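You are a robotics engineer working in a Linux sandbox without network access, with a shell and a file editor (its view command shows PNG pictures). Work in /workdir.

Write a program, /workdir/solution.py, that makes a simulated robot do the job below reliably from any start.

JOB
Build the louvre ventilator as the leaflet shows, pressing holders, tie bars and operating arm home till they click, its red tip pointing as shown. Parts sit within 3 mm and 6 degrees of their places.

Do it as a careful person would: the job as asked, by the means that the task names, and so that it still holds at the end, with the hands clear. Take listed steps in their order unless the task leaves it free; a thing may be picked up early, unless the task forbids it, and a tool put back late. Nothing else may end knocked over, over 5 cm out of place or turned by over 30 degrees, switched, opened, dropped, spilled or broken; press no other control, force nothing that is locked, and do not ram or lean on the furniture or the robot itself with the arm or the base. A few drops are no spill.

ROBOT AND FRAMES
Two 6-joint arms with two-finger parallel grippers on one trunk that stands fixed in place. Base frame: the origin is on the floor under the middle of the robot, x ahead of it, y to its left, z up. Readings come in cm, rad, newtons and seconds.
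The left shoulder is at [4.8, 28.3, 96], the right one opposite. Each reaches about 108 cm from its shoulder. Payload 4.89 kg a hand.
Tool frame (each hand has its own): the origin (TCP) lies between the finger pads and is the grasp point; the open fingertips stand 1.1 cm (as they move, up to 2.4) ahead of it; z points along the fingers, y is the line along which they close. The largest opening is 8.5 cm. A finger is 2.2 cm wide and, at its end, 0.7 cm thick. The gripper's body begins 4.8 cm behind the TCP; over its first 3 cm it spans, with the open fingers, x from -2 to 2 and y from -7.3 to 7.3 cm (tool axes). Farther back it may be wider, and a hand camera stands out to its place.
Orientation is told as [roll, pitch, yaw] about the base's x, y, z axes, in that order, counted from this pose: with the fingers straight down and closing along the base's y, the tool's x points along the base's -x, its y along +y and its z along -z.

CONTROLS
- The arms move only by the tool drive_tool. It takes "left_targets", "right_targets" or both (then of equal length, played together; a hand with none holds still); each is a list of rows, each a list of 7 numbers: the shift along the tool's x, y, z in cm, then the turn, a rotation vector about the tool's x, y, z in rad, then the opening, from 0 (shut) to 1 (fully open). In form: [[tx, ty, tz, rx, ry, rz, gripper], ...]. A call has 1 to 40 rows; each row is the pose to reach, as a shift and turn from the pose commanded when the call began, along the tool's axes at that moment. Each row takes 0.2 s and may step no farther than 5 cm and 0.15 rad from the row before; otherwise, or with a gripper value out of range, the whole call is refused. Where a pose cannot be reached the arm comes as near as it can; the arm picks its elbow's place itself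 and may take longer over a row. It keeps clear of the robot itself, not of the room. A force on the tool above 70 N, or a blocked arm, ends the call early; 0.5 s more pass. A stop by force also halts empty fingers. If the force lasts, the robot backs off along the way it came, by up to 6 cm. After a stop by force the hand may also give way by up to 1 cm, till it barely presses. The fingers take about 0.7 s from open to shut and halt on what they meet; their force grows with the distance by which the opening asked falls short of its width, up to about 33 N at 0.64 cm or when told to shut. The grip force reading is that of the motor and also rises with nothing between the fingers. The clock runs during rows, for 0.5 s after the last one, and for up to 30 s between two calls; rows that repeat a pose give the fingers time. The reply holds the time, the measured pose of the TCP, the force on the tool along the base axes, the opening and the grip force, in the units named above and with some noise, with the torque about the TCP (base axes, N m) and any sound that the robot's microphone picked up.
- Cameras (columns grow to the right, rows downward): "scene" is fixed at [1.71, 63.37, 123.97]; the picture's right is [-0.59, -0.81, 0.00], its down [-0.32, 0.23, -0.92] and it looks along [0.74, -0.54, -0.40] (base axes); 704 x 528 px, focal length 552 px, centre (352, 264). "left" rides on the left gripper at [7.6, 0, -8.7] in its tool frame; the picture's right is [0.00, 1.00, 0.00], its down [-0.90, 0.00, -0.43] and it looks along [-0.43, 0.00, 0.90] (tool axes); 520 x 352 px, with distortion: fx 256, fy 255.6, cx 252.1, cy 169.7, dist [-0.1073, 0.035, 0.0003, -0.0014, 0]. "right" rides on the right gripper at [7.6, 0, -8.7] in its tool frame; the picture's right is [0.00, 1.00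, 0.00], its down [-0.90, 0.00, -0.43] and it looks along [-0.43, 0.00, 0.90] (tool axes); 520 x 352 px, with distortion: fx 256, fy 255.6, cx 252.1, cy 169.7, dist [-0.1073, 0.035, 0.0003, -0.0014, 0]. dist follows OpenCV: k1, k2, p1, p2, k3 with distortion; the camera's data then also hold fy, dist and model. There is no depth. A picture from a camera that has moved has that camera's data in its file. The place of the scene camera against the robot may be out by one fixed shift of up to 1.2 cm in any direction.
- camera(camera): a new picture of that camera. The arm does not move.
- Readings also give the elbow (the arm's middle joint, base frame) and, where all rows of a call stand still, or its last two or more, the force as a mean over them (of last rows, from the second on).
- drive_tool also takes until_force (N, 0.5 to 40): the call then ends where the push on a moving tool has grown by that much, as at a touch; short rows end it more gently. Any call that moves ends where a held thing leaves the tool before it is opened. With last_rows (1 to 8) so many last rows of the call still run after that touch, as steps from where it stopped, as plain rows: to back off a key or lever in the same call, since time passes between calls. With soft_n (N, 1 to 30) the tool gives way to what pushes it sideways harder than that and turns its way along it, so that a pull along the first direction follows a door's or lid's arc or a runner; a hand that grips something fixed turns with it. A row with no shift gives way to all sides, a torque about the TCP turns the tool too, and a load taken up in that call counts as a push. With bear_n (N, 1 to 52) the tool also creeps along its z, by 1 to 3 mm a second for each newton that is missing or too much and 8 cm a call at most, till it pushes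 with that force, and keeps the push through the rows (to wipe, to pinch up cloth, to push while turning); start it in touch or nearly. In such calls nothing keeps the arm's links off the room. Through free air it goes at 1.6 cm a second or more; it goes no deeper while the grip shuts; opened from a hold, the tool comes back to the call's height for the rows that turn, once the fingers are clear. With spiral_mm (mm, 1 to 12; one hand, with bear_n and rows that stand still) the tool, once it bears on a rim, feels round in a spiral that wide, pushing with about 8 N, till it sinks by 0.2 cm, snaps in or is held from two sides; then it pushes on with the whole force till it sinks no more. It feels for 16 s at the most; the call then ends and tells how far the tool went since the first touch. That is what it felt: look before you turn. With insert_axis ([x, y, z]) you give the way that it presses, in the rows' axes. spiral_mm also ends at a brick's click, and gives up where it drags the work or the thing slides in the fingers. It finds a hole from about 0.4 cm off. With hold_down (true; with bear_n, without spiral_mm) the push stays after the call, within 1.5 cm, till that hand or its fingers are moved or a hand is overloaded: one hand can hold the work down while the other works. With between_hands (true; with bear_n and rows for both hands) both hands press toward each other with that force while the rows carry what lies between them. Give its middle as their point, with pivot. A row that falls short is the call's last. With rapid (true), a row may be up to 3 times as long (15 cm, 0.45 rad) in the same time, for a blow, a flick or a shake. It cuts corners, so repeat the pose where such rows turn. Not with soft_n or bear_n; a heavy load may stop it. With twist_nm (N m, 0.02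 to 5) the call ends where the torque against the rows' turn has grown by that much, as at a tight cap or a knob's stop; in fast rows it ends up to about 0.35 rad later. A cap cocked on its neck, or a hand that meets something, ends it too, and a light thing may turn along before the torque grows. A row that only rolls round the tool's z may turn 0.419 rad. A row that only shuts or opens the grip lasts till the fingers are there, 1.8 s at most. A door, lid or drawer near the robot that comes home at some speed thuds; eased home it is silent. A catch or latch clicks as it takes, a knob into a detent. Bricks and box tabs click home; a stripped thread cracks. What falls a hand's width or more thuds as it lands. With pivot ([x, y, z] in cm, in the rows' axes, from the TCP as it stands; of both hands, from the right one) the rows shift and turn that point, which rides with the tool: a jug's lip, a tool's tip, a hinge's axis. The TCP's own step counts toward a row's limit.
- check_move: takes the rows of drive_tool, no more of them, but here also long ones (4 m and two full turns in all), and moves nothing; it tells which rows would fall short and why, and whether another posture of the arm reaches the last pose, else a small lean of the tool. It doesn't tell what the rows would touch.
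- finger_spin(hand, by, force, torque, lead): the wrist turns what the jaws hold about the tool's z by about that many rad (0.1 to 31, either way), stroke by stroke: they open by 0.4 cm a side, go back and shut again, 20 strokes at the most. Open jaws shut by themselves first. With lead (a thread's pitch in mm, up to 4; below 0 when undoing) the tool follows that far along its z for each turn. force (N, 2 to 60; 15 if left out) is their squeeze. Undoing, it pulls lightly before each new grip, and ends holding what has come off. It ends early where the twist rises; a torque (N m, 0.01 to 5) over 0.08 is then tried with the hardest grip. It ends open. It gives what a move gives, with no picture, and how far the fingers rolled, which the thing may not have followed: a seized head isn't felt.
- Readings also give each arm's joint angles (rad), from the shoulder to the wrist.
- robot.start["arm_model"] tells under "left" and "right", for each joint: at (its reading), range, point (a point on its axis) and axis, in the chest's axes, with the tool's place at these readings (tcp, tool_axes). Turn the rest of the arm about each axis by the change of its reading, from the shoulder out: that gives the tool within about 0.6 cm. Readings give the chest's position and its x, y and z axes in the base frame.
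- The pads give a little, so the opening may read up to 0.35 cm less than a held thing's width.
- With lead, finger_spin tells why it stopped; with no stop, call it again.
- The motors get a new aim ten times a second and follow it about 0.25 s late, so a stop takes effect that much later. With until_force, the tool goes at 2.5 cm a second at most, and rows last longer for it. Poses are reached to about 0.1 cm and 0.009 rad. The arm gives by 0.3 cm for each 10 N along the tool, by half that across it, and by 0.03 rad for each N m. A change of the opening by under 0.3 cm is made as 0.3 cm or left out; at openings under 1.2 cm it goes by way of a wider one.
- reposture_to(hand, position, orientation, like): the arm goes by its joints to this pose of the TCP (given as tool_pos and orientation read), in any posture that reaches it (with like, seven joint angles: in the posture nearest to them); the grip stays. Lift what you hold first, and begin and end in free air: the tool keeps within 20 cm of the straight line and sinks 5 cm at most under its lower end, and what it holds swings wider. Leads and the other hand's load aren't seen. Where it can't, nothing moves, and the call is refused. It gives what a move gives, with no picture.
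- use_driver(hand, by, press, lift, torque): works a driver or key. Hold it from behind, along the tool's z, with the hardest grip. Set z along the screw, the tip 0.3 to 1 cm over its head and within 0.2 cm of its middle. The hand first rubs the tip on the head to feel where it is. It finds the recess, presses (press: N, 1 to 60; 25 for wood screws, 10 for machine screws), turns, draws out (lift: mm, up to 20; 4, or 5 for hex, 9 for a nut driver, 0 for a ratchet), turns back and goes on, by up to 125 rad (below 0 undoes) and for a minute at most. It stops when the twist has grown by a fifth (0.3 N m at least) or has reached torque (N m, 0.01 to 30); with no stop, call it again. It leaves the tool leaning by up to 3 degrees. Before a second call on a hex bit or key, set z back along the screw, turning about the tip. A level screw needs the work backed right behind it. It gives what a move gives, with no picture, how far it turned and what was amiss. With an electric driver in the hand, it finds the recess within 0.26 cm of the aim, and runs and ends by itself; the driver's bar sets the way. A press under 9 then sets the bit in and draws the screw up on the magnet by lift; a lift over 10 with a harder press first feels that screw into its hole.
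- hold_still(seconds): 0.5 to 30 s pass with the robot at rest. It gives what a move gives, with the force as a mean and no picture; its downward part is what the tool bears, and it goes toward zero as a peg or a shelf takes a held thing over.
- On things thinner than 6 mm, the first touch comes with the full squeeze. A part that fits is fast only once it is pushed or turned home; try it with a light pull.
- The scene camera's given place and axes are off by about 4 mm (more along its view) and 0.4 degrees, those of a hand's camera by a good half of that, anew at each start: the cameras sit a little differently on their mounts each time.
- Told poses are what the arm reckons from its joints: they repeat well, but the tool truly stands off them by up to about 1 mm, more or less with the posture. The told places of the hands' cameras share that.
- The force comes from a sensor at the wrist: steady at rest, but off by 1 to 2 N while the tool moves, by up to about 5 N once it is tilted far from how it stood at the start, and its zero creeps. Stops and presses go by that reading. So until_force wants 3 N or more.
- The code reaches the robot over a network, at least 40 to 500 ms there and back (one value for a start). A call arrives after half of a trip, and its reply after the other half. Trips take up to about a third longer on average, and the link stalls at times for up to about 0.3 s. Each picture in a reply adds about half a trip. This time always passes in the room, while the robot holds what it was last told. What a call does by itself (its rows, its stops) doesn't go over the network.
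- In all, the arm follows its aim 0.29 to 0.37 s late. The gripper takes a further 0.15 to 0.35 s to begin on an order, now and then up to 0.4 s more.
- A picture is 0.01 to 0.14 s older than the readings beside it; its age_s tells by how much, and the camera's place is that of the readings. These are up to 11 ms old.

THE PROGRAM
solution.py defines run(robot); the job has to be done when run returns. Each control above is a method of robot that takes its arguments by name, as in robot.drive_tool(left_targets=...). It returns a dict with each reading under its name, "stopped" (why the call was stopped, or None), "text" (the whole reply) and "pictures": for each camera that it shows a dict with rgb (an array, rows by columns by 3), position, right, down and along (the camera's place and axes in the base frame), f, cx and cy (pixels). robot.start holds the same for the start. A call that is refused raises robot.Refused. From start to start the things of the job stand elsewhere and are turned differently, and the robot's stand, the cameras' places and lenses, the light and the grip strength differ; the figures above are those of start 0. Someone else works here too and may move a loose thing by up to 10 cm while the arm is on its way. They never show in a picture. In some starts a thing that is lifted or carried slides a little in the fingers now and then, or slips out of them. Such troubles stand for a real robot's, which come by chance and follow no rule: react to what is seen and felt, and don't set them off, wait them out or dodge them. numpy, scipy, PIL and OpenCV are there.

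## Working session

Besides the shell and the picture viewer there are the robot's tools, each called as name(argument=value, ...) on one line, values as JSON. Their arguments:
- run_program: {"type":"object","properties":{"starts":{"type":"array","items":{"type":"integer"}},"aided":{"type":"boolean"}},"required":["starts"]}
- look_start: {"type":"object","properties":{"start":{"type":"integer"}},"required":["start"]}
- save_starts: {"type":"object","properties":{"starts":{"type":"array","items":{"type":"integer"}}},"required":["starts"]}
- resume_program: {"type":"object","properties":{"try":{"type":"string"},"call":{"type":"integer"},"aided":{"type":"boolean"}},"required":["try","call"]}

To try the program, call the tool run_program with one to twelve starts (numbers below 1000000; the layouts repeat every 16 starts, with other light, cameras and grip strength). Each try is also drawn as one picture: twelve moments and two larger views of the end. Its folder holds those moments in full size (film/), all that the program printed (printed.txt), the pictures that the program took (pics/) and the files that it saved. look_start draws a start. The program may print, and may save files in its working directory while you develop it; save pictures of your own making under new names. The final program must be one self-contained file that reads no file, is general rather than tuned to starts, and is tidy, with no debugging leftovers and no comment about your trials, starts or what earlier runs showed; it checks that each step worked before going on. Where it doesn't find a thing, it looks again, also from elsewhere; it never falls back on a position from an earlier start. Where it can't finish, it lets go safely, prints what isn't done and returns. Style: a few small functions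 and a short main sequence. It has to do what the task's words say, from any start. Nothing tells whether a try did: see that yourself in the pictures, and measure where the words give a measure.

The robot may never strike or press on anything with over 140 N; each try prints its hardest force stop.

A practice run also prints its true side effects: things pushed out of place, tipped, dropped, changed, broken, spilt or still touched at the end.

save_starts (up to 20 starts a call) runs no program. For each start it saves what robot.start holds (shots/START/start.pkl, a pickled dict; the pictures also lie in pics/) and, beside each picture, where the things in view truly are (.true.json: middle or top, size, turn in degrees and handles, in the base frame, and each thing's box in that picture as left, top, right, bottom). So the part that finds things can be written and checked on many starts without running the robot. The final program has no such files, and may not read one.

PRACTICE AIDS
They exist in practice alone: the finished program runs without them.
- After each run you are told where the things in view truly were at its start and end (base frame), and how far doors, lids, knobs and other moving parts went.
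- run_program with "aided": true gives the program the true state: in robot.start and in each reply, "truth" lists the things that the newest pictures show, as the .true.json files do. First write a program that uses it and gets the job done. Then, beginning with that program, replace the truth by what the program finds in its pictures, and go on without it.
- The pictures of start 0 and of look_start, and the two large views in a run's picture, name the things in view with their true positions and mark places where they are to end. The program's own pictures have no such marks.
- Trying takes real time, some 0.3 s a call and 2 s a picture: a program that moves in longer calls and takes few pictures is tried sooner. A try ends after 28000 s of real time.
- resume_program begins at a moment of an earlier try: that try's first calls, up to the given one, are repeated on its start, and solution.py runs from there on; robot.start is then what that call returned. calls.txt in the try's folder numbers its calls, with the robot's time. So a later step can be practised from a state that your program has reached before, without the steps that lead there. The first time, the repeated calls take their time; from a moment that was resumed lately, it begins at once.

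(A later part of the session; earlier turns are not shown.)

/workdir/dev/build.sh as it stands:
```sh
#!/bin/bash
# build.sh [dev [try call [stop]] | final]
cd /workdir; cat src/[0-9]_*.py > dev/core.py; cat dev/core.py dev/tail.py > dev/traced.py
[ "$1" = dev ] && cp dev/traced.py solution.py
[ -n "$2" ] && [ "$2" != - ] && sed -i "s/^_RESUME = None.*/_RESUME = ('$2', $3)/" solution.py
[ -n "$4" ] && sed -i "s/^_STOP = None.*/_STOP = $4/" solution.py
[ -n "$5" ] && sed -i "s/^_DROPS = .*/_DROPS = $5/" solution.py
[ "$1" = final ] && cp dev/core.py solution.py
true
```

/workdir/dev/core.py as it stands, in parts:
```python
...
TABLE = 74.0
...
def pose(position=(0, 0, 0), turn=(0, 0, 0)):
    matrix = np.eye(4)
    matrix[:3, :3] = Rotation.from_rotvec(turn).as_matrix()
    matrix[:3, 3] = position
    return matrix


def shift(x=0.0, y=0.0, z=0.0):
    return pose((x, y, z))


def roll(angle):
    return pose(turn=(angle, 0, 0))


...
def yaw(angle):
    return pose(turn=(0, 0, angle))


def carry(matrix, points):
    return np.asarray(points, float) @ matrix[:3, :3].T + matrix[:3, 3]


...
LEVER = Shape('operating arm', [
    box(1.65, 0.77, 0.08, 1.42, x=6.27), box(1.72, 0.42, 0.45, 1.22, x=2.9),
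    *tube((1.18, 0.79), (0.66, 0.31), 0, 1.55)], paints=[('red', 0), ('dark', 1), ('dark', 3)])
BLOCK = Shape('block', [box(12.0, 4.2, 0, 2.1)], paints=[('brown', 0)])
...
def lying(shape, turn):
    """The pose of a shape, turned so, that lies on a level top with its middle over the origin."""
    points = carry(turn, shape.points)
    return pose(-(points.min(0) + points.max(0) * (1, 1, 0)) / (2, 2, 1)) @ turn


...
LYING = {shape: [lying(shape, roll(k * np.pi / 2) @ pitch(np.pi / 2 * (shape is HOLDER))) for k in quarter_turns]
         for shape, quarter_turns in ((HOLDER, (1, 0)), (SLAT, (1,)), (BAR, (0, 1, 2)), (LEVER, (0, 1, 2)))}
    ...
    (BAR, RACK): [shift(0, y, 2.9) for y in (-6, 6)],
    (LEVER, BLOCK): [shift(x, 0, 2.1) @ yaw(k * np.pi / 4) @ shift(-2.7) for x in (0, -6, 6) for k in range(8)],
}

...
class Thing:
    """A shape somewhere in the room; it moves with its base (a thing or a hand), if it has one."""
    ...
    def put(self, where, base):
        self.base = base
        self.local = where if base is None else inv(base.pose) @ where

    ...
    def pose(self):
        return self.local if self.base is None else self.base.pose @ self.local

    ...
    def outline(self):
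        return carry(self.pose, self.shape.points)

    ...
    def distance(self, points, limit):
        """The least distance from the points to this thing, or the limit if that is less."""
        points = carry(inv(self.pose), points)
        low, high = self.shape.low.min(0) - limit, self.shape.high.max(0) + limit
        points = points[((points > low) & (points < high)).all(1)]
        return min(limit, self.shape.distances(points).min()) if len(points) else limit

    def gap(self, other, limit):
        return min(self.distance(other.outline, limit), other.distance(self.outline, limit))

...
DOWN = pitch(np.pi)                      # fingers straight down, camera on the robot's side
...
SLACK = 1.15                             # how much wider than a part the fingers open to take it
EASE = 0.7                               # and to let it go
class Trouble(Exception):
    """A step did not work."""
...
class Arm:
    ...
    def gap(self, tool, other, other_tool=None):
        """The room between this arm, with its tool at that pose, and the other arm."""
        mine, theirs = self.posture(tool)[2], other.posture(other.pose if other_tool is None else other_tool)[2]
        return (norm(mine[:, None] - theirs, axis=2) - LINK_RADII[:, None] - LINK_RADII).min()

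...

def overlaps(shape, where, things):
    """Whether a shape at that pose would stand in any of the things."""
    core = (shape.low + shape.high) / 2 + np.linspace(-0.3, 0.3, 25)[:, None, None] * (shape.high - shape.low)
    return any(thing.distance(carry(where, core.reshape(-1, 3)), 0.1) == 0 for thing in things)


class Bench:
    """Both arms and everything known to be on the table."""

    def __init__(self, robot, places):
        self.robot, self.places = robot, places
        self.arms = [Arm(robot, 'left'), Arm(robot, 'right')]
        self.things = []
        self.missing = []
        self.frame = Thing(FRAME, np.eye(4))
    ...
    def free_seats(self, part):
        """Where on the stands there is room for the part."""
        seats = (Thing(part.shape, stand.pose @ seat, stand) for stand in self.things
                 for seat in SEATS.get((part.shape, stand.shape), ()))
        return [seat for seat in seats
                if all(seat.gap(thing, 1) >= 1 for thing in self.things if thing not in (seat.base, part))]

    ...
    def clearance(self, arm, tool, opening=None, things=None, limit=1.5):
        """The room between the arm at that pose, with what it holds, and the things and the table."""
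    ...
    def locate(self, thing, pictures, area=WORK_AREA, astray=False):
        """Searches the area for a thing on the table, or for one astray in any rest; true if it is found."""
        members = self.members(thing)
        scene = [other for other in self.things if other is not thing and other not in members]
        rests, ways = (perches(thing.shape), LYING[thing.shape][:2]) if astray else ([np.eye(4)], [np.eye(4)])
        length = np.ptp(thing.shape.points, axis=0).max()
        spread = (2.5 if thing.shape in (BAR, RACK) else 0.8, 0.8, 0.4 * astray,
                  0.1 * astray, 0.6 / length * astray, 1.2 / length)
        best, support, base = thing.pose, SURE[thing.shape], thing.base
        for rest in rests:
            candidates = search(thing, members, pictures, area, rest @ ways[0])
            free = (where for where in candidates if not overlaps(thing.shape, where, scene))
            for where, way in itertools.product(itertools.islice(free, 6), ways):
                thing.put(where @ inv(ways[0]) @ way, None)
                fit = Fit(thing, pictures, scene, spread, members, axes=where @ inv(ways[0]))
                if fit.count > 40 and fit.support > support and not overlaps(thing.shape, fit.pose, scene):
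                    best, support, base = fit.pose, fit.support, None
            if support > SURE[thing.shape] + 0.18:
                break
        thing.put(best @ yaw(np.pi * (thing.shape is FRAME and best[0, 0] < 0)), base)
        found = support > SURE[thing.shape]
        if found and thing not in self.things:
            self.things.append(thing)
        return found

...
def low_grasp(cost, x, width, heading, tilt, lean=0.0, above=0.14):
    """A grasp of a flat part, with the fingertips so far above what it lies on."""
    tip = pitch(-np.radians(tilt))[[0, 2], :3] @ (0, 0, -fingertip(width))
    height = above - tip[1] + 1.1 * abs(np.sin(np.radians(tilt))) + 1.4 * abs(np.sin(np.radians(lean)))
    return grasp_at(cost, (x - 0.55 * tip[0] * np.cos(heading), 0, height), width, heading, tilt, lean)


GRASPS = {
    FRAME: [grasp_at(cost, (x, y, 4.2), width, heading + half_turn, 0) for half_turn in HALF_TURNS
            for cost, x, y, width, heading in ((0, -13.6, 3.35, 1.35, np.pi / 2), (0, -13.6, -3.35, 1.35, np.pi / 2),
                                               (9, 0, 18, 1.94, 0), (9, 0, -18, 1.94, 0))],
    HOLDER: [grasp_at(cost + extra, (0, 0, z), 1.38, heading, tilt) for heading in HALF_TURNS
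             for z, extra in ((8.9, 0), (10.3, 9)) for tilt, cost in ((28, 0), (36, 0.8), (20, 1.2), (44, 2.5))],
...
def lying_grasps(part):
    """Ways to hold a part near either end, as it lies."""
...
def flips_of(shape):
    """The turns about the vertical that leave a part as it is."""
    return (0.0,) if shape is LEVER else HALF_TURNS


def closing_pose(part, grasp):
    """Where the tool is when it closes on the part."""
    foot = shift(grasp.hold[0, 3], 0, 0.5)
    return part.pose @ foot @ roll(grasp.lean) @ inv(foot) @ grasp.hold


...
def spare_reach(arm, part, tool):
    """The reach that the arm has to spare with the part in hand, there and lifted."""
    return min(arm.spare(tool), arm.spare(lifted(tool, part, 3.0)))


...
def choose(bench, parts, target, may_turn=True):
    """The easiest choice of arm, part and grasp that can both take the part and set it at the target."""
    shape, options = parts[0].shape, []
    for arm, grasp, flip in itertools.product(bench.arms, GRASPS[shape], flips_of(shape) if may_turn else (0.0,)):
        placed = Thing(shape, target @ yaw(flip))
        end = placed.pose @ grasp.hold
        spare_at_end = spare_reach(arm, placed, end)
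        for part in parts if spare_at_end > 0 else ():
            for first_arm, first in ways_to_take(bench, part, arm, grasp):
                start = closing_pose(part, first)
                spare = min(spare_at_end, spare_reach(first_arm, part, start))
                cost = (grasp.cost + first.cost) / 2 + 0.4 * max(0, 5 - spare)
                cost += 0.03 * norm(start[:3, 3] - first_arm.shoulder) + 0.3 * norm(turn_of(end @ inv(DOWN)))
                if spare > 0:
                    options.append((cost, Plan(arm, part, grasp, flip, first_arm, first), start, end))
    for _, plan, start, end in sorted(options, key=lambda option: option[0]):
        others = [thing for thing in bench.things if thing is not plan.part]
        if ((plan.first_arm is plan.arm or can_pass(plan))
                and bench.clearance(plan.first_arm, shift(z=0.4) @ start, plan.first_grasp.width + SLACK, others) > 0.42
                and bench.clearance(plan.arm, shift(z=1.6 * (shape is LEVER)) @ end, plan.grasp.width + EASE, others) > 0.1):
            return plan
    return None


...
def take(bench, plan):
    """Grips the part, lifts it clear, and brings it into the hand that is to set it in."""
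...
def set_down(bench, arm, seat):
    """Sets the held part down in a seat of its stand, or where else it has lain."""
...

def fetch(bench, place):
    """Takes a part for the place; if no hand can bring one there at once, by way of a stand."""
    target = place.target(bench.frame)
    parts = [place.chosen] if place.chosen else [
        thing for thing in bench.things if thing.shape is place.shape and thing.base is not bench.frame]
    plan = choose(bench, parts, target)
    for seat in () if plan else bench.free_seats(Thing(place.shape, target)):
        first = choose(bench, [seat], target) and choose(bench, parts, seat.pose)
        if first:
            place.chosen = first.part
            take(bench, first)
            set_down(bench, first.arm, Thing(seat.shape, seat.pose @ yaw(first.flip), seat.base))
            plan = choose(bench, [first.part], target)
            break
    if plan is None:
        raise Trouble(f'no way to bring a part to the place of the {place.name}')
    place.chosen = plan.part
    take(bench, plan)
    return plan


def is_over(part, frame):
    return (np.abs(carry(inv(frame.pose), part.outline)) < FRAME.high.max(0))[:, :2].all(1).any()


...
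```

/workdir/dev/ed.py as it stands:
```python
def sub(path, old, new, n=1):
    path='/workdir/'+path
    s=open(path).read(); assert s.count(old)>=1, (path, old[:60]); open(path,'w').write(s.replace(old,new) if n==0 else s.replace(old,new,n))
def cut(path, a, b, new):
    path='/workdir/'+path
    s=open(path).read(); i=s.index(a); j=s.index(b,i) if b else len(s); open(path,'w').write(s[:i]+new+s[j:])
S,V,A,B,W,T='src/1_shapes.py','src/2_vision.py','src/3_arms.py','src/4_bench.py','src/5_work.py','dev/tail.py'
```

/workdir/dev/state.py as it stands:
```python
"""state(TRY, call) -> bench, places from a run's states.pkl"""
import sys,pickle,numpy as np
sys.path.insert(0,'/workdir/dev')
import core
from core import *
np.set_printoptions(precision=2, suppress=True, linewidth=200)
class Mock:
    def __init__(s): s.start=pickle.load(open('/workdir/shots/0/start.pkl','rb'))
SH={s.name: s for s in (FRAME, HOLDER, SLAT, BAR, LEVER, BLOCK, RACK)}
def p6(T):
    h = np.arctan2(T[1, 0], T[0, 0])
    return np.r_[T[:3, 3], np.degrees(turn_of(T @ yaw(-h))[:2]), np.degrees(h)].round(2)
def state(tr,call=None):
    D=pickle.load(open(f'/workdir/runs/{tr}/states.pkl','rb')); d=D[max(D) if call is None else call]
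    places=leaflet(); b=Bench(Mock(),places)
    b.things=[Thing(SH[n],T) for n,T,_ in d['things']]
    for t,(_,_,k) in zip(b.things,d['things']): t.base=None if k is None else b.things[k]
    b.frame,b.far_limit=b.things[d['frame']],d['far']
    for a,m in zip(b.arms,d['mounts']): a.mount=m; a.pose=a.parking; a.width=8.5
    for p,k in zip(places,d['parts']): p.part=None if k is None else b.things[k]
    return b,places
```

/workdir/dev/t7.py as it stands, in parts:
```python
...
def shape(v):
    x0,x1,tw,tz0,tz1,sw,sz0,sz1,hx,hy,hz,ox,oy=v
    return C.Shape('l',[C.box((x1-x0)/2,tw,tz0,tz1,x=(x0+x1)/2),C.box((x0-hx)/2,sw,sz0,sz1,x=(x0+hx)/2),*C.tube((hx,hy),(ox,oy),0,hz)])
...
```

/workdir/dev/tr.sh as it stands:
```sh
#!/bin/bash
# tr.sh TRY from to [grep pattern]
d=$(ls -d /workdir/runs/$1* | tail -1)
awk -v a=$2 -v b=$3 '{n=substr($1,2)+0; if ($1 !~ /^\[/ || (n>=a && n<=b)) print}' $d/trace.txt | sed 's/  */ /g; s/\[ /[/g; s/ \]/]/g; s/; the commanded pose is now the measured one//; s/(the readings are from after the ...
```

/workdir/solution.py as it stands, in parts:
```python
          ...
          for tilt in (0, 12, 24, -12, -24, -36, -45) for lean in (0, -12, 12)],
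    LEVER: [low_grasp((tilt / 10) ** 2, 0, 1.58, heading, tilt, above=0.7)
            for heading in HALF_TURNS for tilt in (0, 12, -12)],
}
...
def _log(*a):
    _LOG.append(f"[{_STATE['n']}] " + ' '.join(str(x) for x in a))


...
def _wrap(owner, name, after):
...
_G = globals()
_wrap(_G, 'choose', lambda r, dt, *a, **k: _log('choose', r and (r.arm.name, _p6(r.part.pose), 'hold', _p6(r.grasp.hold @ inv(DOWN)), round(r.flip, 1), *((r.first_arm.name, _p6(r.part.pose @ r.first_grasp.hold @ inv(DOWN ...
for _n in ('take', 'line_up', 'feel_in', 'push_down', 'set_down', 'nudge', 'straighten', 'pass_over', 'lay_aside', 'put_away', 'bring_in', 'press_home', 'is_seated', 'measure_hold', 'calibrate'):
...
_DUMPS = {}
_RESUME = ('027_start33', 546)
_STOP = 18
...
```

View /workdir/runs/030_start33/film.png

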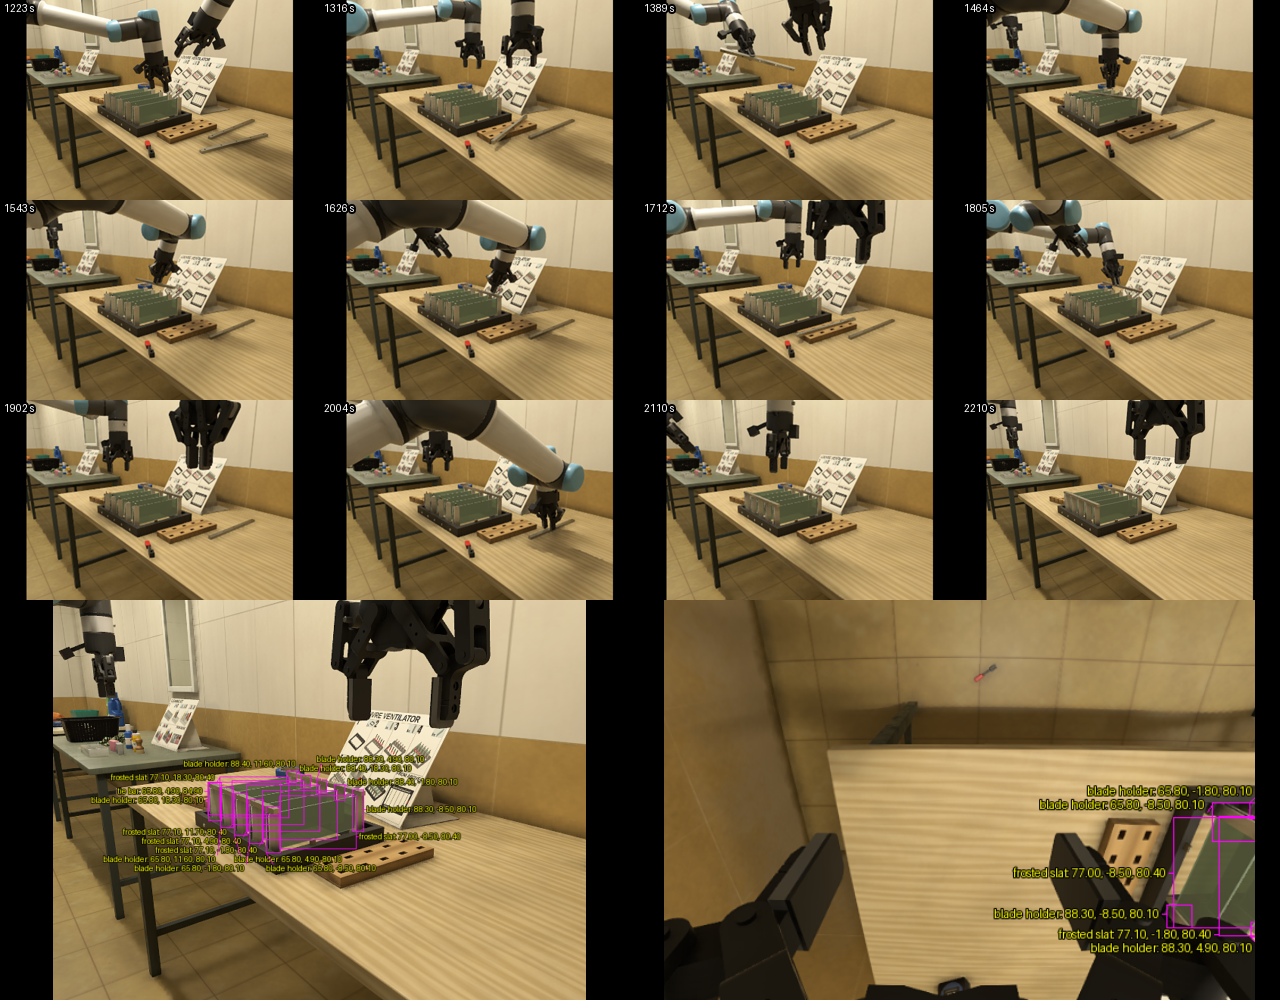

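```bash
cd /workdir/dev && python - <<'EOF'
from ed import *
cut(B,'def overlaps(','class Bench','''def can_rest(shape, where, things):
    """Whether a shape at that pose rests on the table or on one of the things, and stands in none."""
    core = (shape.low + shape.high) / 2 + np.linspace(-0.3, 0.3, 25)[:, None, None] * (shape.high - shape.low)
    if any(thing.distance(carry(where, core.reshape(-1, 3)), 0.1) == 0 for thing in things):
        return False
    body = Thing(shape, where)
    return body.outline[:, 2].min() < TABLE + 0.8 or any(body.gap(thing, 1.2) < 1.2 for thing in things)


''')
sub(B,'if not overlaps(thing.shape, where, scene))','if can_rest(thing.shape, where, scene))')
sub(B,'and not overlaps(thing.shape, fit.pose, scene):','and can_rest(thing.shape, fit.pose, scene):')
sub(S,"""    (LEVER, BLOCK): [shift(x, 0, 2.1) @ yaw(k * np.pi / 4) @ shift(-2.7) for x in (0, -6, 6) for k in range(8)],
""","""    (LEVER, BLOCK): [shift(x, 0, 2.1) @ yaw(k * np.pi / 4) @ way
                     for way in LYING[LEVER][:2] for x in (0, -6, 6) for k in range(8)],
""")
sub(W,"""    shape, options = parts[0].shape, []
    for arm, grasp, flip in itertools.product(bench.arms, GRASPS[shape], flips_of(shape) if may_turn else (0.0,)):
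""","""    shape, options = parts[0].shape, []
    grasps = GRASPS[shape] if Thing(shape, target).upright else lying_grasps(Thing(shape, target))
    for arm, grasp, flip in itertools.product(bench.arms, grasps, flips_of(shape) if may_turn else (0.0,)):
""")
EOF
./build.sh; cat > a_.py <<'EOF'
from state import *
import time
for tr in ('027_start33','026_start21','026_start22','026_start23','026_start24','026_start25','026_start30','026_start31','026_start18','026_start19'):
    b,places=state(tr); place=places[-1]
    lever=[t for t in b.things if t.shape is LEVER][0]
    seat0=[s for s in b.free_seats(lever) if s.upright][0]
    for name,T in (('table',lever.pose),('block',seat0.pose)):
        for k in (1,2,3):
            keep=lever.pose
            lever.put(T@inv(LYING[LEVER][0])@lying(LEVER,roll(k*np.pi/2)),None)
            target=place.target(b.frame); t0=time.time()
            plan=choose(b,[lever],target); how='direct' if plan else None
            if not plan:
                for seat in b.free_seats(Thing(LEVER,target)):
                    if choose(b,[seat],target) and choose(b,[lever],seat.pose): how='via '+('up' if seat.upright else 'side'); break
            print(tr,name,k,how,round(time.time()-t0,1),end=' | ')
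            lever.put(keep,None)
        print()
EOF
python a_.py | sed 's/02._start//g'
```

```text
33 table 1 direct 0.1 | 33 table 2 via side 1.0 | 33 table 3 None 7.7 | 
33 block 1 direct 0.1 | 33 block 2 None 0.1 | 33 block 3 None 0.1 | 
21 table 1 direct 0.1 | 21 table 2 via side 0.9 | 21 table 3 None 8.4 | 
21 block 1 None 0.2 | 21 block 2 None 0.1 | 21 block 3 None 0.1 | 
22 table 1 direct 0.1 | 22 table 2 via side 1.1 | 22 table 3 None 18.0 | 
22 block 1 direct 0.1 | 22 block 2 direct 0.0 | 22 block 3 None 0.1 | 
23 table 1 direct 0.1 | 23 table 2 via side 0.9 | 23 table 3 None 5.8 | 
23 block 1 None 0.2 | 23 block 2 None 0.1 | 23 block 3 None 0.1 | 
24 table 1 direct 0.1 | 24 table 2 via side 1.1 | 24 table 3 None 12.8 | 
24 block 1 via side 0.3 | 24 block 2 None 0.1 | 24 block 3 None 0.1 | 
25 table 1 direct 0.1 | 25 table 2 via side 1.0 | 25 table 3 None 5.2 | 
25 block 1 via side 0.3 | 25 block 2 None 0.1 | 25 block 3 None 0.1 | 
30 table 1 direct 0.1 | 30 table 2 via side 1.0 | 30 table 3 None 5.4 | 
30 block 1 via side 0.3 | 30 block 2 None 0.1 | 30 block 3 None 0.1 | 
31 table 1 direct 0.1 | 31 table 2 via side 0.8 | 31 table 3 None 4.1 | 
31 block 1 None 0.2 | 31 block 2 None 0.1 | 31 block 3 None 0.1 | 
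18 table 1 direct 0.1 | 18 table 2 via side 0.9 | 18 table 3 None 12.0 | 
18 block 1 direct 0.1 | 18 block 2 None 0.1 | 18 block 3 None 0.1 | 
19 table 1 direct 0.1 | 19 table 2 via side 1.5 | 19 table 3 None 5.7 | 
19 block 1 direct 0.0 | 19 block 2 None 0.1 | 19 block 3 None 0.1 | 
```

```bash
cd /workdir/dev && python - <<'EOF'
from ed import *
cut(W,'def fetch(','def is_over','''def by_way_of_stand(bench, parts, target):
    """A plan that sets one of the parts into a seat from which it can be taken to the target, and that seat."""
    for part in parts:
        here = part.pose, part.base
        for seat in bench.free_seats(part):
            part.put(seat.pose, seat.base)
            onward = choose(bench, [part], target)
            part.put(*here)
            plan = onward and choose(bench, [part], seat.pose)
            if plan:
                return plan, Thing(seat.shape, seat.pose @ yaw(plan.flip), seat.base)
    raise Trouble(f'no way to bring the {parts[0].shape.name} to its place')


def fetch(bench, place):
    """Takes a part for the place; if no hand can bring one there at once, by way of a stand."""
    for _ in range(3):
        target = place.target(bench.frame)
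        parts = [place.chosen] if place.chosen else [
            thing for thing in bench.things if thing.shape is place.shape and thing.base is not bench.frame]
        plan = choose(bench, parts, target)
        plan, seat = (plan, None) if plan else by_way_of_stand(bench, parts, target)
        place.chosen = plan.part
        take(bench, plan)
        if seat is None:
            return plan
        set_down(bench, plan.arm, seat)
    raise Trouble(f'the {place.shape.name} does not get to its place')


''')
EOF
./build.sh; cat > a_.py <<'EOF'
from state import *
import time
for tr in ('027_start33','026_start21','026_start22','026_start23','026_start24','026_start25','026_start30','026_start31','026_start18','026_start19'):
    b,places=state(tr); place=places[-1]
    lever=[t for t in b.things if t.shape is LEVER][0]
    seat0=[s for s in b.free_seats(lever) if s.upright][0]
    for name,T in (('table',lever.pose),('block',seat0.pose@inv(LYING[LEVER][0]))):
        for k in (1,2):
            keep=lever.pose
            lever.put(T@(inv(LYING[LEVER][0]) if name=='table' else np.eye(4))@lying(LEVER,roll(k*np.pi/2)),None)
            target=place.target(b.frame); t0=time.time()
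            plan=choose(b,[lever],target); how='direct' if plan else None
            if not plan:
                try: how='via '+('up' if by_way_of_stand(b,[lever],target)[1].upright else 'side')
                except Trouble: pass
            print(name,k,how,round(time.time()-t0,1),end=' | ')
            lever.put(keep,None)
    print(tr)
EOF
python a_.py
```

```text
table 1 direct 0.1 | table 2 via side 0.9 | block 1 direct 0.1 | block 2 via side 0.8 | 027_start33
table 1 direct 0.1 | table 2 via side 0.9 | block 1 via side 1.6 | block 2 via side 1.8 | 026_start21
table 1 direct 0.1 | table 2 via side 1.0 | block 1 direct 0.1 | block 2 direct 0.0 | 026_start22
table 1 direct 0.1 | table 2 via side 0.8 | block 1 via side 1.5 | block 2 via side 1.0 | 026_start23
table 1 direct 0.1 | table 2 via side 1.1 | block 1 via side 2.4 | block 2 via side 1.0 | 026_start24
table 1 direct 0.1 | table 2 via side 1.0 | block 1 via side 1.7 | block 2 via side 0.8 | 026_start25
table 1 direct 0.1 | table 2 via side 1.0 | block 1 via side 2.4 | block 2 via side 1.1 | 026_start30
table 1 direct 0.1 | table 2 via side 0.8 | block 1 via side 1.6 | block 2 via side 1.2 | 026_start31
table 1 direct 0.1 | table 2 via side 0.9 | block 1 direct 0.1 | block 2 via side 0.7 | 026_start18
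table 1 direct 0.1 | table 2 via side 1.5 | block 1 direct 0.0 | block 2 via side 1.0 | 026_start19
```

```bash
cd /workdir && dev/build.sh dev 027_start33 546 18 "[('operating arm','flip',0)]"; grep -n "^_RESUME\|^_STOP\|^_DROPS" solution.py
```

```text
1601:_RESUME = ('027_start33', 546)
1602:_STOP = 18
1603:_DROPS = [('operating arm','flip',0)]
```

resume_program(try="027_start33", call=546, aided=true)

```text
start 33: the program ran to its end; ended at 1775 s after 209 calls; force stops 0; side effects: none; picture: runs/031_start33/film.png
truly, at the start (base frame, cm): frosted slat middle [75.6, 48.1, 78.6], turned -80.0 degrees; frosted slat middle [76.3, 44.2, 78.6], turned -80.0 degrees; frosted slat middle [77.1, 40.2, 78.6], turned -80.0 degrees; frosted slat middle [77.8, 36.3, 78.6], turned -80.0 degrees; frosted slat middle [78.5, 32.4, 78.6], turned -80.0 degrees; blade holder middle [70.9, -19.2, 80.0], turned -93.0 degrees; blade holder middle [70.7, -23.8, 80.0], turned -93.0 degrees; blade holder middle [75.9, -19.4, 80.0], turned -93.0 degrees; blade holder middle [75.7, -24.0, 80.0], turned -93.0 degrees; blade holder middle [80.9, -19.7, 80.0], turned -93.0 degrees; blade holder middle [80.7, -24.3, 80.0], turned -93.0 degrees; blade holder middle [85.9, -19.9, 80.0], turned -93.0 degrees; blade holder middle [85.7, -24.5, 80.0], turned -93.0 degrees; blade holder middle [90.9, -20.2, 80.0], turned -93.0 degrees; blade holder middle [90.7, -24.8, 80.0], turned -93.0 degrees; tie bar middle [97.5, -31.3, 74.5], turned 0.0 degrees
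truly, at the end (base frame, cm): frosted slat middle [77.0, 18.3, 80.4], turned -90.0 degrees; frosted slat middle [77.0, 11.7, 80.4], turned -90.0 degrees; frosted slat middle [77.0, 4.9, 80.4], turned -90.0 degrees; frosted slat middle [77.0, -1.8, 80.4], turned -90.0 degrees; frosted slat middle [77.0, -8.5, 80.4], turned -90.0 degrees; blade holder middle [88.3, 18.3, 80.1], turned -90.0 degrees; blade holder middle [88.3, 11.6, 80.1], turned -90.0 degrees; blade holder middle [88.3, -1.8, 80.1], turned -90.0 degrees; blade holder middle [88.2, 4.9, 80.1], turned -90.0 degrees; blade holder middle [65.7, 18.4, 80.1], turned -90.0 degrees; blade holder middle [88.2, -8.5, 80.1], turned -90.0 degrees; blade holder middle [65.6, 5.0, 80.1], turned -90.0 degrees; blade holder middle [65.6, 11.7, 80.1], turned -90.0 degrees; blade holder middle [65.6, -8.4, 80.1], turned -90.0 degrees; blade holder middle [65.7, -1.7, 80.1], turned -90.0 degrees; tie bar middle [65.6, 5.0, 84.9], turned -90.0 degrees
Trouble: no room to set the operating arm down.
Trouble: no room to set the operating arm down.
Trouble: no room to set the operating arm down.
Trouble: no room to set the operating arm down.
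Trouble: no room to set the operating arm down.
Trouble: no room to set the operating arm down.
Trouble: no room to set the operating arm down.
Stopped: it does not work. Not done: operating arm
calls 755 t 1775 real 511 cpu 21
```

```bash
cd /workdir && dev/tr.sh 031 640 9999 'FILLED|!!|nudge|locate|TEXT|choose \(|seated|pass_over|lay_aside|set_down|press_home|DROP' 220 | uniq | grep -v "0.0s$" | head -50
```

```text
[644] choose ('right', array([97.44, -31.39, 74. , 0. , 0. , 0.07]), 'hold', array([-3.63, 0. , 2.76, 0. , -12. , 0.]), 3.1) 0.3s
[669] TEXT heard: snap
[675] FILLED near tie bar [65.6 4.85 84.46 -0.1 -0. 90.05] t 1530
[675] choose ('left', array([84.17, -23.07, 76.89, -89.92, 3.84, 177.55]), 'hold', array([0. , 0. , 3.15, 0. , 0. , 0.]), 0.0, 'right', array([77.08, -22. , 78.92, -1.07, -24.98, -2.45])) 0.1s
[675] choose ('left', array([58.87, -28.04, 75.55, 71.9 , 165.01, 66.45]), 'hold', array([7.42, 1.93, 0.78, -68.94, 57.85, 140.]), 0.0, 'right', array([58.94, -27.87, 76.59, 0. , 0. , 66.45])) 0.1s
[694] pass_over 0.1s
[701] set_down 0.1s
[701] choose ('left', array([84.1 , -22.99, 76.89, -89.89, 4.38, 177.21]), 'hold', array([0. , 0. , 3.15, 0. , 0. , 0.]), 0.0, 'right', array([77.02, -21.87, 78.92, -1.22, -24.97, -2.79])) 0.1s
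[720] pass_over 0.1s
[749] press_home 0.1s
[752] !! lay_aside Trouble no room to set the operating arm down
[752] !! fill Trouble no room to set the operating arm down
[752] !! lay_aside Trouble no room to set the operating arm down
[752] !! fill Trouble no room to set the operating arm down
[752] !! lay_aside Trouble no room to set the operating arm down
[752] !! fill Trouble no room to set the operating arm down
[752] !! lay_aside Trouble no room to set the operating arm down
[752] !! fill Trouble no room to set the operating arm down
[752] !! lay_aside Trouble no room to set the operating arm down
[752] !! fill Trouble no room to set the operating arm down
[752] !! lay_aside Trouble no room to set the operating arm down
[752] !! fill Trouble no room to set the operating arm down
[752] !! lay_aside Trouble no room to set the operating arm down
[752] !! fill Trouble no room to set the operating arm down
```

```bash
cd /workdir/dev && ./tr.sh 031 720 752 . 170 | cut -c1-170 | tail -42; cat > a_.py <<'EOF'
from state import *
b,places=state('027_start33'); place=places[-1]
lever=[t for t in b.things if t.shape is LEVER][0]
lever.put(place.target(b.frame),b.frame)
others=[t for t in b.things if t is not lever]
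for arm in b.arms:
  for g in GRASPS[LEVER]:
    st=closing_pose(lever,g)
    print(arm.name,p6(g.hold@inv(DOWN)),round(spare_reach(arm,lever,st),1),[round(b.clearance(arm,shift(z=z)@st,g.width+o,others),2) for o in (SLACK,EASE) for z in (0,0.4,1.6,3,5,8)])
EOF
python a_.py
```

```text
[752] choose None 0.0s
[752] choose None 0.0s
[752] choose None 0.0s
[752] choose None 0.0s
[752] choose None 0.0s
[752] choose None 0.0s
[752] choose None 0.0s
[752] choose None 0.0s
[752] choose None 0.0s
[752] choose None 0.0s
[752] choose None 0.0s
[752] choose None 0.0s
[752] choose None 0.0s
[752] choose None 0.0s
[752] choose None 0.0s
[752] choose None 0.0s
[752] choose None 0.0s
[752] choose None 0.0s
[752] choose None 0.1s
[752] choose None 0.1s
[752] choose None 0.0s
[752] choose None 0.0s
[752] choose None 0.0s
[752] choose None 0.0s
[752] choose None 0.0s
[752] choose None 0.0s
[752] choose None 0.0s
[752] choose None 0.1s
[752] choose None 0.0s
[752] choose None 0.0s
[752] choose None 0.0s
[752] choose None 0.0s
[752] choose None 0.0s
[752] choose None 0.0s
[752] choose None 0.1s
[752] choose None 0.1s
[752] choose None 0.1s
[752] choose None 0.0s
[752] choose None 0.0s
[752] choose None 0.0s
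[752] !! lay_aside Trouble no room to set the operating arm down
[752] !! fill Trouble no room to set the operating arm down
left [0.   0.   3.15 0.   0.   0.  ] 3.5 [np.float64(0.0), np.float64(0.0), np.float64(0.43), np.float64(1.48), 1.5, 1.5, np.float64(0.0), np.float64(0.12), np.float64(0.42), 1.5, 1.5, 1.5]
left [ -0.28   0.     3.32   0.   -12.     0.  ] 7.8 [np.float64(0.0), np.float64(0.0), np.float64(0.2), np.float64(1.41), 1.5, 1.5, np.float64(0.0), np.float64(0.0), np.float64(0.21), np.float64(1.47), 1.5, 1.5]
left [ 0.28  0.    3.32  0.   12.    0.  ] -1.1 [np.float64(0.0), np.float64(0.0), np.float64(0.17), np.float64(1.4), 1.5, 1.5, np.float64(0.0), np.float64(0.0), np.float64(0.19), np.float64(1.46), 1.5, 1.5]
left [  0.     0.     3.15   0.     0.   180.  ] 3.5 [np.float64(0.0), np.float64(0.0), np.float64(0.43), np.float64(1.48), 1.5, 1.5, np.float64(0.0), np.float64(0.12), np.float64(0.42), 1.5, 1.5, 1.5]
left [  0.28   0.     3.32   0.    12.   180.  ] -1.1 [np.float64(0.0), np.float64(0.0), np.float64(0.17), np.float64(1.4), 1.5, 1.5, np.float64(0.0), np.float64(0.0), np.float64(0.19), np.float64(1.46), 1.5, 1.5]
left [ -0.28   0.     3.32  -0.   -12.   180.  ] 7.8 [np.float64(0.0), np.float64(0.0), np.float64(0.2), np.float64(1.41), 1.5, 1.5, np.float64(0.0), np.float64(0.0), np.float64(0.21), np.float64(1.47), 1.5, 1.5]
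right [0.   0.   3.15 0.   0.   0.  ] 17.2 [np.float64(0.0), np.float64(0.0), np.float64(0.43), np.float64(1.48), 1.5, 1.5, np.float64(0.0), np.float64(0.12), np.float64(0.42), 1.5, 1.5, 1.5]
right [ -0.28   0.     3.32   0.   -12.     0.  ] 22.4 [np.float64(0.0), np.float64(0.0), np.float64(0.2), np.float64(1.41), 1.5, 1.5, np.float64(0.0), np.float64(0.0), np.float64(0.21), np.float64(1.47), 1.5, 1.5]
right [ 0.28  0.    3.32  0.   12.    0.  ] 11.8 [np.float64(0.0), np.float64(0.0), np.float64(0.17), np.float64(1.4), 1.5, 1.5, np.float64(0.0), np.float64(0.0), np.float64(0.19), np.float64(1.46), 1.5, 1.5]
right [  0.     0.     3.15   0.     0.   180.  ] 1.3 [np.float64(0.0), np.float64(0.0), np.float64(0.43), np.float64(1.48), 1.5, 1.5, np.float64(0.0), np.float64(0.12), np.float64(0.42), 1.5, 1.5, 1.5]
right [  0.28   0.     3.32   0.    12.   180.  ] 0.9 [np.float64(0.0), np.float64(0.0), np.float64(0.17), np.float64(1.4), 1.5, 1.5, np.float64(0.0), np.float64(0.0), np.float64(0.19), np.float64(1.46), 1.5, 1.5]
right [ -0.28   0.     3.32  -0.   -12.   180.  ] 1.6 [np.float64(0.0), np.float64(0.0), np.float64(0.2), np.float64(1.41), 1.5, 1.5, np.float64(0.0), np.float64(0.0), np.float64(0.21), np.float64(1.47), 1.5, 1.5]
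```

```bash
cd /workdir/dev && ./tr.sh 031 720 751 'drive|TEXT|fit oper' 170 | tail -22; cat > a_.py <<'EOF'
from state import *
b,places=state('027_start33'); place=places[-1]
lever=[t for t in b.things if t.shape is LEVER][0]
lever.put(place.target(b.frame),b.frame)
others=[t for t in b.things if t is not lever]
arm=b.arms[1]
for above in (0.3,0.7,0.9):
  for lean in (-8,-5,5,8):
    g=low_grasp(9,0,1.58,0,0,lean,above)
    st=closing_pose(lever,g)
    print(above,lean,p6(st@inv(DOWN)),[round(float(b.clearance(arm,shift(z=z)@st,g.width+o,others)),2) for o in (SLACK,EASE) for z in (0,0.4,1.6)])
EOF
python a_.py
```

```text
[729] drive l [71.9 -13.06 83.05 0. 0.4 -0.11] miss [-0. 0.01 0.02] F [1.1 0.2 1.] [-0.04 0.15 0.01] w 1.60 
[730] drive l [71.86 -13.05 82.29 0.11 -0. -0.11] miss [-0.04 0.02 -0.04] F [1.3 0.4 1.] [-0.07 0.17 0.01] w 1.60 
[731] drive l [71.92 -13.11 81.71 0.11 -0. -0.11] miss [0.02 -0.04 0.03] F [1.5 0.2 1.2] [-0.04 0.21 0.01] w 1.60 
[732] drive l [71.93 -13.1 81.3 0.11 -0. -0.11] miss [0.03 -0.03 -0.03] F [1.2 0.3 1.1] [-0.05 0.16 0.02] w 1.60 
[733] drive l [71.93 -13.1 81.31 0.11 -0. -0.11] miss [0. 0. 0.01] F [1.3 0.1 1.3] [-0.02 0.17 0.01] w 2.24 
[734] drive l [71.94 -13.04 89.92 0.11 -0. -0.11] miss [0.01 0.06 -0.01] F [1.2 0.5 0.9] [-0.09 0.15 -0.02] w 2.24 
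[735] drive l [71.86 -13.11 89.91 0.11 -0. -0.11] miss [0. -0. -0.01] F [1.3 0.4 1.4] [-0.08 0.15 -0.02] w 1.33 
[736] drive l [71.78 -13.15 82.18 -0.29 0.34 -0.11] miss [-0.08 -0.04 0.06] F [1. 0.5 1.] [-0.1 0.11 0.01] w 1.33 
[737] drive l [71.78 -13.14 82.18 -0.29 0.34 -0.11] miss [0. 0.01 0.] F [1.4 0.3 1.3] [-0.07 0.17 0.] w 0.00 
[738] drive l [71.9 -13.12 81.8 -0.29 -0.17 0.29] miss [0.07 -0. -0.03] F [1.1 0.6 1.5] [-0.11 0.12 -0.01] w 0.00 
[739] drive l [71.89 -13.12 81.58 0. 0. -0.11] miss [0.02 -0.01 0.13] F [0.6 0.8 4.] [-0.07 0.11 0.] w 0.00 
[740] drive l [71.89 -13.11 81.58 -0.17 -0.06 -0.11] miss [0.02 0. 0.35] F [1.7 -0.2 9.9] [-0.05 0.15 0.] w 0.00 
[741] drive l [71.89 -13.11 81.57 -0.17 -0.06 -0.11] miss [0.02 -0. 0.34] F [0.5 0.7 15.4] [-0.05 0.22 0.01] w 0.00 
[742] drive l [71.89 -13.11 81.57 -0.17 -0.06 -0.11] miss [0.02 -0. 0.35] F [-1.1 2. 22.6] [-0.02 0.28 0.01] w 0.00 
[743] drive l [71.89 -13.12 81.57 -0. -0.11 -0.11] miss [0.02 -0.01 0.35] F [-1.1 4.4 28.3] [0.07 0.28 -0.01] w 0.00 
[744] drive l [71.89 -13.13 81.57 0.11 -0.11 -0.11] miss [0.02 -0.02 0.35] F [-3.1 6.1 35.6] [0.06 0.33 0.02] w 0.00 
[745] drive l [71.89 -13.12 81.57 -0. -0.17 -0.11] miss [0.02 -0. 0.35] F [-1.6 5.2 40.6] [0.01 0.37 -0.01] w 0.00 
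[746] drive l [71.89 -13.12 81.57 -0. -0.17 -0.11] miss [0.02 -0.01 0.35] F [-3.4 6.1 47.5] [0.07 0.41 0.01] w 0.00 
[747] drive l [71.9 -13.12 81.57 -0.11 0. -0.11] miss [0.03 -0.01 0.35] F [-5.2 7.5 53.4] [0.13 0.33 0.01] w 0.00 
[748] drive l [71.77 -13.1 81.61 0.12 0.63 -0.11] miss [-0.13 0.02 -2.74] F [3. 0.3 5.6] [-0.07 0.06 0.01] w 0.00 
[749] drive l [71.73 -13.07 89.73 0.17 0.92 -0.11] miss [-0.04 0.03 -0.2] F [1.1 0.8 1.] [-0.13 0.13 -0.01] w 0.00 
[750] drive l [71.73 -13.07 89.74 0.17 0.92 -0.11] miss [0. 0. 0.01] F [1.2 0.7 0.6] [-0.11 0.15 -0.01] w 8.51 
0.3 -8 [ 71.92 -12.79  80.57  -8.     0.01  -0.09] [0.0, 0.0, 0.0, 0.0, 0.0, 0.0]
0.3 -5 [ 71.92 -12.93  80.51  -5.     0.01  -0.09] [0.0, 0.0, 0.0, 0.0, 0.0, 0.0]
0.3 5 [ 71.92 -13.34  80.51   5.    -0.01  -0.09] [0.0, 0.34, 0.62, 0.0, 0.33, 0.72]
0.3 8 [ 71.92 -13.47  80.57   8.    -0.01  -0.09] [0.29, 0.61, 1.01, 0.3, 0.67, 1.1]
0.7 -8 [ 71.92 -12.74  80.96  -8.     0.01  -0.09] [0.0, 0.0, 0.0, 0.0, 0.0, 0.0]
0.7 -5 [ 71.92 -12.89  80.91  -5.     0.01  -0.09] [0.0, 0.0, 0.12, 0.0, 0.0, 0.14]
0.7 5 [ 71.92 -13.37  80.91   5.    -0.01  -0.09] [0.36, 0.37, 0.99, 0.33, 0.57, 1.05]
0.7 8 [ 71.92 -13.53  80.96   8.    -0.01  -0.09] [0.67, 0.67, 1.37, 0.68, 0.86, 1.43]
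0.9 -8 [ 71.92 -12.71  81.16  -8.     0.01  -0.09] [0.0, 0.0, 0.0, 0.0, 0.0, 0.06]
0.9 -5 [ 71.92 -12.87  81.11  -5.     0.01  -0.09] [0.0, 0.0, 0.12, 0.0, 0.0, 0.32]
0.9 5 [ 71.92 -13.39  81.11   5.    -0.01  -0.09] [0.39, 0.39, 1.13, 0.53, 0.59, 1.23]
0.9 8 [ 71.92 -13.56  81.16   8.    -0.01  -0.09] [0.69, 0.72, 1.5, 0.81, 0.9, 1.5]
```

```bash
cd /workdir/dev && python - <<'EOF'
from ed import *
sub(W,"""    LEVER: [low_grasp((tilt / 10) ** 2, 0, 1.58, heading, tilt, above=0.7)
            for heading in HALF_TURNS for tilt in (0, 12, -12)],""","""    LEVER: [low_grasp((tilt / 10) ** 2 + abs(lean), 0, 1.58, heading, tilt, lean, above=0.7)
            for heading in HALF_TURNS for tilt in (0, 12, -12) for lean in (0, -7, 7)],""")
sub(T,"""_wrap(_G, 'choose', lambda r, dt, *a, **k: _log(""","""_wrap(_G, 'choose', lambda r, dt, *a, **k: r and _log(""")
EOF
./build.sh dev 027_start33 546 18 "[('operating arm','flip',0)]"; grep -n "^_RESUME\|^_STOP\|^_DROPS" ../solution.py
```

```text
1601:_RESUME = ('027_start33', 546)
1602:_STOP = 18
1603:_DROPS = [('operating arm','flip',0)]
```

resume_program(try="027_start33", call=546, aided=true)

```text
start 33: the program ran to its end; ended at 2410 s after 458 calls; force stops 0; side effects: none; picture: runs/032_start33/film.png
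truly, at the start (base frame, cm): frosted slat middle [75.6, 48.1, 78.6], turned -80.0 degrees; frosted slat middle [76.3, 44.2, 78.6], turned -80.0 degrees; frosted slat middle [77.1, 40.2, 78.6], turned -80.0 degrees; frosted slat middle [77.8, 36.3, 78.6], turned -80.0 degrees; frosted slat middle [78.5, 32.4, 78.6], turned -80.0 degrees; blade holder middle [70.9, -19.2, 80.0], turned -93.0 degrees; blade holder middle [70.7, -23.8, 80.0], turned -93.0 degrees; blade holder middle [75.9, -19.4, 80.0], turned -93.0 degrees; blade holder middle [75.7, -24.0, 80.0], turned -93.0 degrees; blade holder middle [80.9, -19.7, 80.0], turned -93.0 degrees; blade holder middle [80.7, -24.3, 80.0], turned -93.0 degrees; blade holder middle [85.9, -19.9, 80.0], turned -93.0 degrees; blade holder middle [85.7, -24.5, 80.0], turned -93.0 degrees; blade holder middle [90.9, -20.2, 80.0], turned -93.0 degrees; blade holder middle [90.7, -24.8, 80.0], turned -93.0 degrees; tie bar middle [97.5, -31.3, 74.5], turned 0.0 degrees
truly, at the end (base frame, cm): frosted slat middle [77.0, 18.3, 80.4], turned -90.0 degrees; frosted slat middle [77.0, 11.6, 80.4], turned -90.0 degrees; frosted slat middle [77.0, 4.8, 80.4], turned -90.0 degrees; frosted slat middle [77.0, -1.8, 80.4], turned -90.0 degrees; frosted slat middle [77.0, -8.4, 80.4], turned -90.0 degrees; blade holder middle [88.3, 18.3, 80.1], turned -90.0 degrees; blade holder middle [88.3, 11.6, 80.1], turned -90.0 degrees; blade holder middle [88.3, -1.8, 80.1], turned -90.0 degrees; blade holder middle [88.2, 4.9, 80.1], turned -90.0 degrees; blade holder middle [65.7, 18.3, 80.1], turned -90.0 degrees; blade holder middle [88.2, -8.5, 80.1], turned -90.0 degrees; blade holder middle [65.6, 4.9, 80.1], turned -90.0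 degrees; blade holder middle [65.7, 11.6, 80.1], turned -90.0 degrees; blade holder middle [65.6, -8.5, 80.1], turned -90.0 degrees; blade holder middle [65.7, -1.8, 80.1], turned -90.0 degrees; tie bar middle [65.7, 4.9, 84.9], turned 90.0 degrees
Trouble: the operating arm is not where it was.
Trouble: the operating arm is not where it was.
Trouble: the operating arm goes in without a click; it may be upside down.
Trouble: the operating arm is not where it was.
calls 1004 t 2410 real 1039 cpu 33
```

```bash
cd /workdir && dev/tr.sh 032 700 9999 'FILLED|!!|nudge|locate|TEXT|choose \(|seated|pass_over|lay_aside|set_down|press_home|DROP' 220 | uniq | head -40; dev/build.sh dev 027_start33 40 3 "[('holder',0.0,0),('holder',0.6,0)]"
```

```text
[704] TEXT heard: snap
[710] is_seated True 0.0s
[710] FILLED near tie bar [65.62 4.93 84.44 -0.16 0. 89.81] t 1607
[710] choose ('right', array([84.2 , -22.3 , 76.1 , 0. , 0. , 177.55]), 'hold', array([0. , 0. , 3.15, 0. , 0. , 180.]), 0.0) 0.0s
[710] choose ('right', array([83.32, -19.88, 76.1 , 0. , 0. , -137.45]), 'hold', array([0. , 0. , 3.15, 0. , 0. , 0.]), 0.0) 0.0s
[710] choose ('right', array([80.98, -18.79, 76.1 , 0. , 0. , -92.45]), 'hold', array([0. , 0. , 3.15, 0. , 0. , 0.]), 0.0) 0.0s
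[710] choose ('right', array([78.55, -19.67, 76.1 , 0. , 0. , -47.45]), 'hold', array([0. , 0. , 3.15, 0. , 0. , 0.]), 0.0) 0.0s
[710] choose ('right', array([77.47, -22.01, 76.1 , 0. , 0. , -2.45]), 'hold', array([0. , 0. , 3.15, 0. , 0. , 0.]), 0.0) 0.0s
[710] choose ('right', array([78.35, -24.44, 76.1 , 0. , 0. , 42.55]), 'hold', array([0. , 0. , 3.15, 0. , 0. , 0.]), 0.0) 0.0s
[710] choose ('right', array([80.69, -25.52, 76.1 , 0. , 0. , 87.55]), 'hold', array([0. , 0. , 3.15, 0. , 0. , 0.]), 0.0) 0.0s
[710] choose ('right', array([83.11, -24.64, 76.1 , 0. , 0. , 132.55]), 'hold', array([0. , 0. , 3.15, 0. , 0. , 0.]), 0.0) 0.0s
[710] choose ('right', array([90.19, -22.56, 76.1 , 0. , 0. , 177.55]), 'hold', array([0. , 0. , 3.15, 0. , 0. , 180.]), 0.0) 0.0s
[710] choose ('right', array([89.31, -20.13, 76.1 , 0. , 0. , -137.45]), 'hold', array([0. , 0. , 3.15, 0. , 0. , 0.]), 0.0) 0.0s
[710] choose ('right', array([86.97, -19.05, 76.1 , 0. , 0. , -92.45]), 'hold', array([0. , 0. , 3.15, 0. , 0. , 0.]), 0.0) 0.0s
[710] choose ('right', array([84.55, -19.93, 76.1 , 0. , 0. , -47.45]), 'hold', array([0. , 0. , 3.15, 0. , 0. , 0.]), 0.0) 0.0s
[710] choose ('right', array([83.46, -22.27, 76.1 , 0. , 0. , -2.45]), 'hold', array([0. , 0. , 3.15, 0. , 0. , 0.]), 0.0) 0.0s
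[710] choose ('right', array([84.34, -24.69, 76.1 , 0. , 0. , 42.55]), 'hold', array([0. , 0. , 3.15, 0. , 0. , 0.]), 0.0) 0.0s
[710] choose ('right', array([86.68, -25.78, 76.1 , 0. , 0. , 87.55]), 'hold', array([0. , 0. , 3.15, 0. , 0. , 0.]), 0.0) 0.0s
[710] choose ('right', array([89.11, -24.9 , 76.1 , 0. , 0. , 132.55]), 'hold', array([0. , 0. , 3.15, 0. , 0. , 0.]), 0.0) 0.0s
[710] choose ('right', array([78.2 , -22.04, 76.1 , 0. , 0. , 177.55]), 'hold', array([0. , 0. , 3.15, 0. , 0. , 180.]), 0.0) 0.0s
[710] choose ('right', array([77.32, -19.62, 76.1 , 0. , 0. , -137.45]), 'hold', array([0. , 0. , 3.15, 0. , 0. , 0.]), 0.0) 0.0s
[710] choose ('right', array([74.98, -18.53, 76.1 , 0. , 0. , -92.45]), 'hold', array([0. , 0. , 3.15, 0. , 0. , 0.]), 0.0) 0.0s
[710] choose ('right', array([72.56, -19.42, 76.1 , 0. , 0. , -47.45]), 'hold', array([0. , 0. , 3.15, 0. , 0. , 0.]), 0.0) 0.0s
[710] choose ('right', array([71.47, -21.76, 76.1 , 0. , 0. , -2.45]), 'hold', array([0. , 0. , 3.15, 0. , 0. , 0.]), 0.0) 0.0s
[710] choose ('right', array([72.36, -24.18, 76.1 , 0. , 0. , 42.55]), 'hold', array([0. , 0. , 3.15, 0. , 0. , 0.]), 0.0) 0.0s
[710] choose ('right', array([74.69, -25.27, 76.1 , 0. , 0. , 87.55]), 'hold', array([0. , 0. , 3.15, 0. , 0. , 0.]), 0.0) 0.0s
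[710] choose ('right', array([77.12, -24.38, 76.1 , 0. , 0. , 132.55]), 'hold', array([0. , 0. , 3.15, 0. , 0. , 0.]), 0.0) 0.0s
[710] choose ('left', array([84.17, -23.07, 76.89, -89.92, 3.84, 177.55]), 'hold', array([0. , 0. , 3.15, 0. , 0. , 0.]), 0.0, 'right', array([77.08, -22. , 78.92, -1.07, -24.98, -2.45])) 0.1s
[710] choose ('left', array([58.87, -28.04, 75.55, 71.9 , 165.01, 66.45]), 'hold', array([7.42, 1.93, 0.78, -68.94, 57.85, 140.]), 0.0, 'right', array([58.94, -27.87, 76.59, 0. , 0. , 66.45])) 0.1s
[728] pass_over 0.1s
[735] set_down 0.1s
[735] choose ('left', array([84.04, -23.02, 76.89, -89.89, 4.47, 177.15]), 'hold', array([0. , 0. , 3.15, 0. , 0. , 0.]), 0.0, 'right', array([76.97, -21.89, 78.92, -1.24, -24.97, -2.85])) 0.1s
[754] pass_over 0.1s
[784] press_home 0.1s
[787] is_seated True 0.0s
[787] choose ('right', array([71.83, -13.07, 77.65, -0. , -0.16, -0.29]), 'hold', array([0. , 0. , 3.32, 0. , 0. , 180.]), 0.0) 0.0s
[794] !! take Moved the operating arm is not where it was
[794] !! lay_aside Moved the operating arm is not where it was
[794] !! fill Moved the operating arm is not where it was
[801] locate frame True [76.91 4.85 74. 0. 0. -0.11] 1.5s
```

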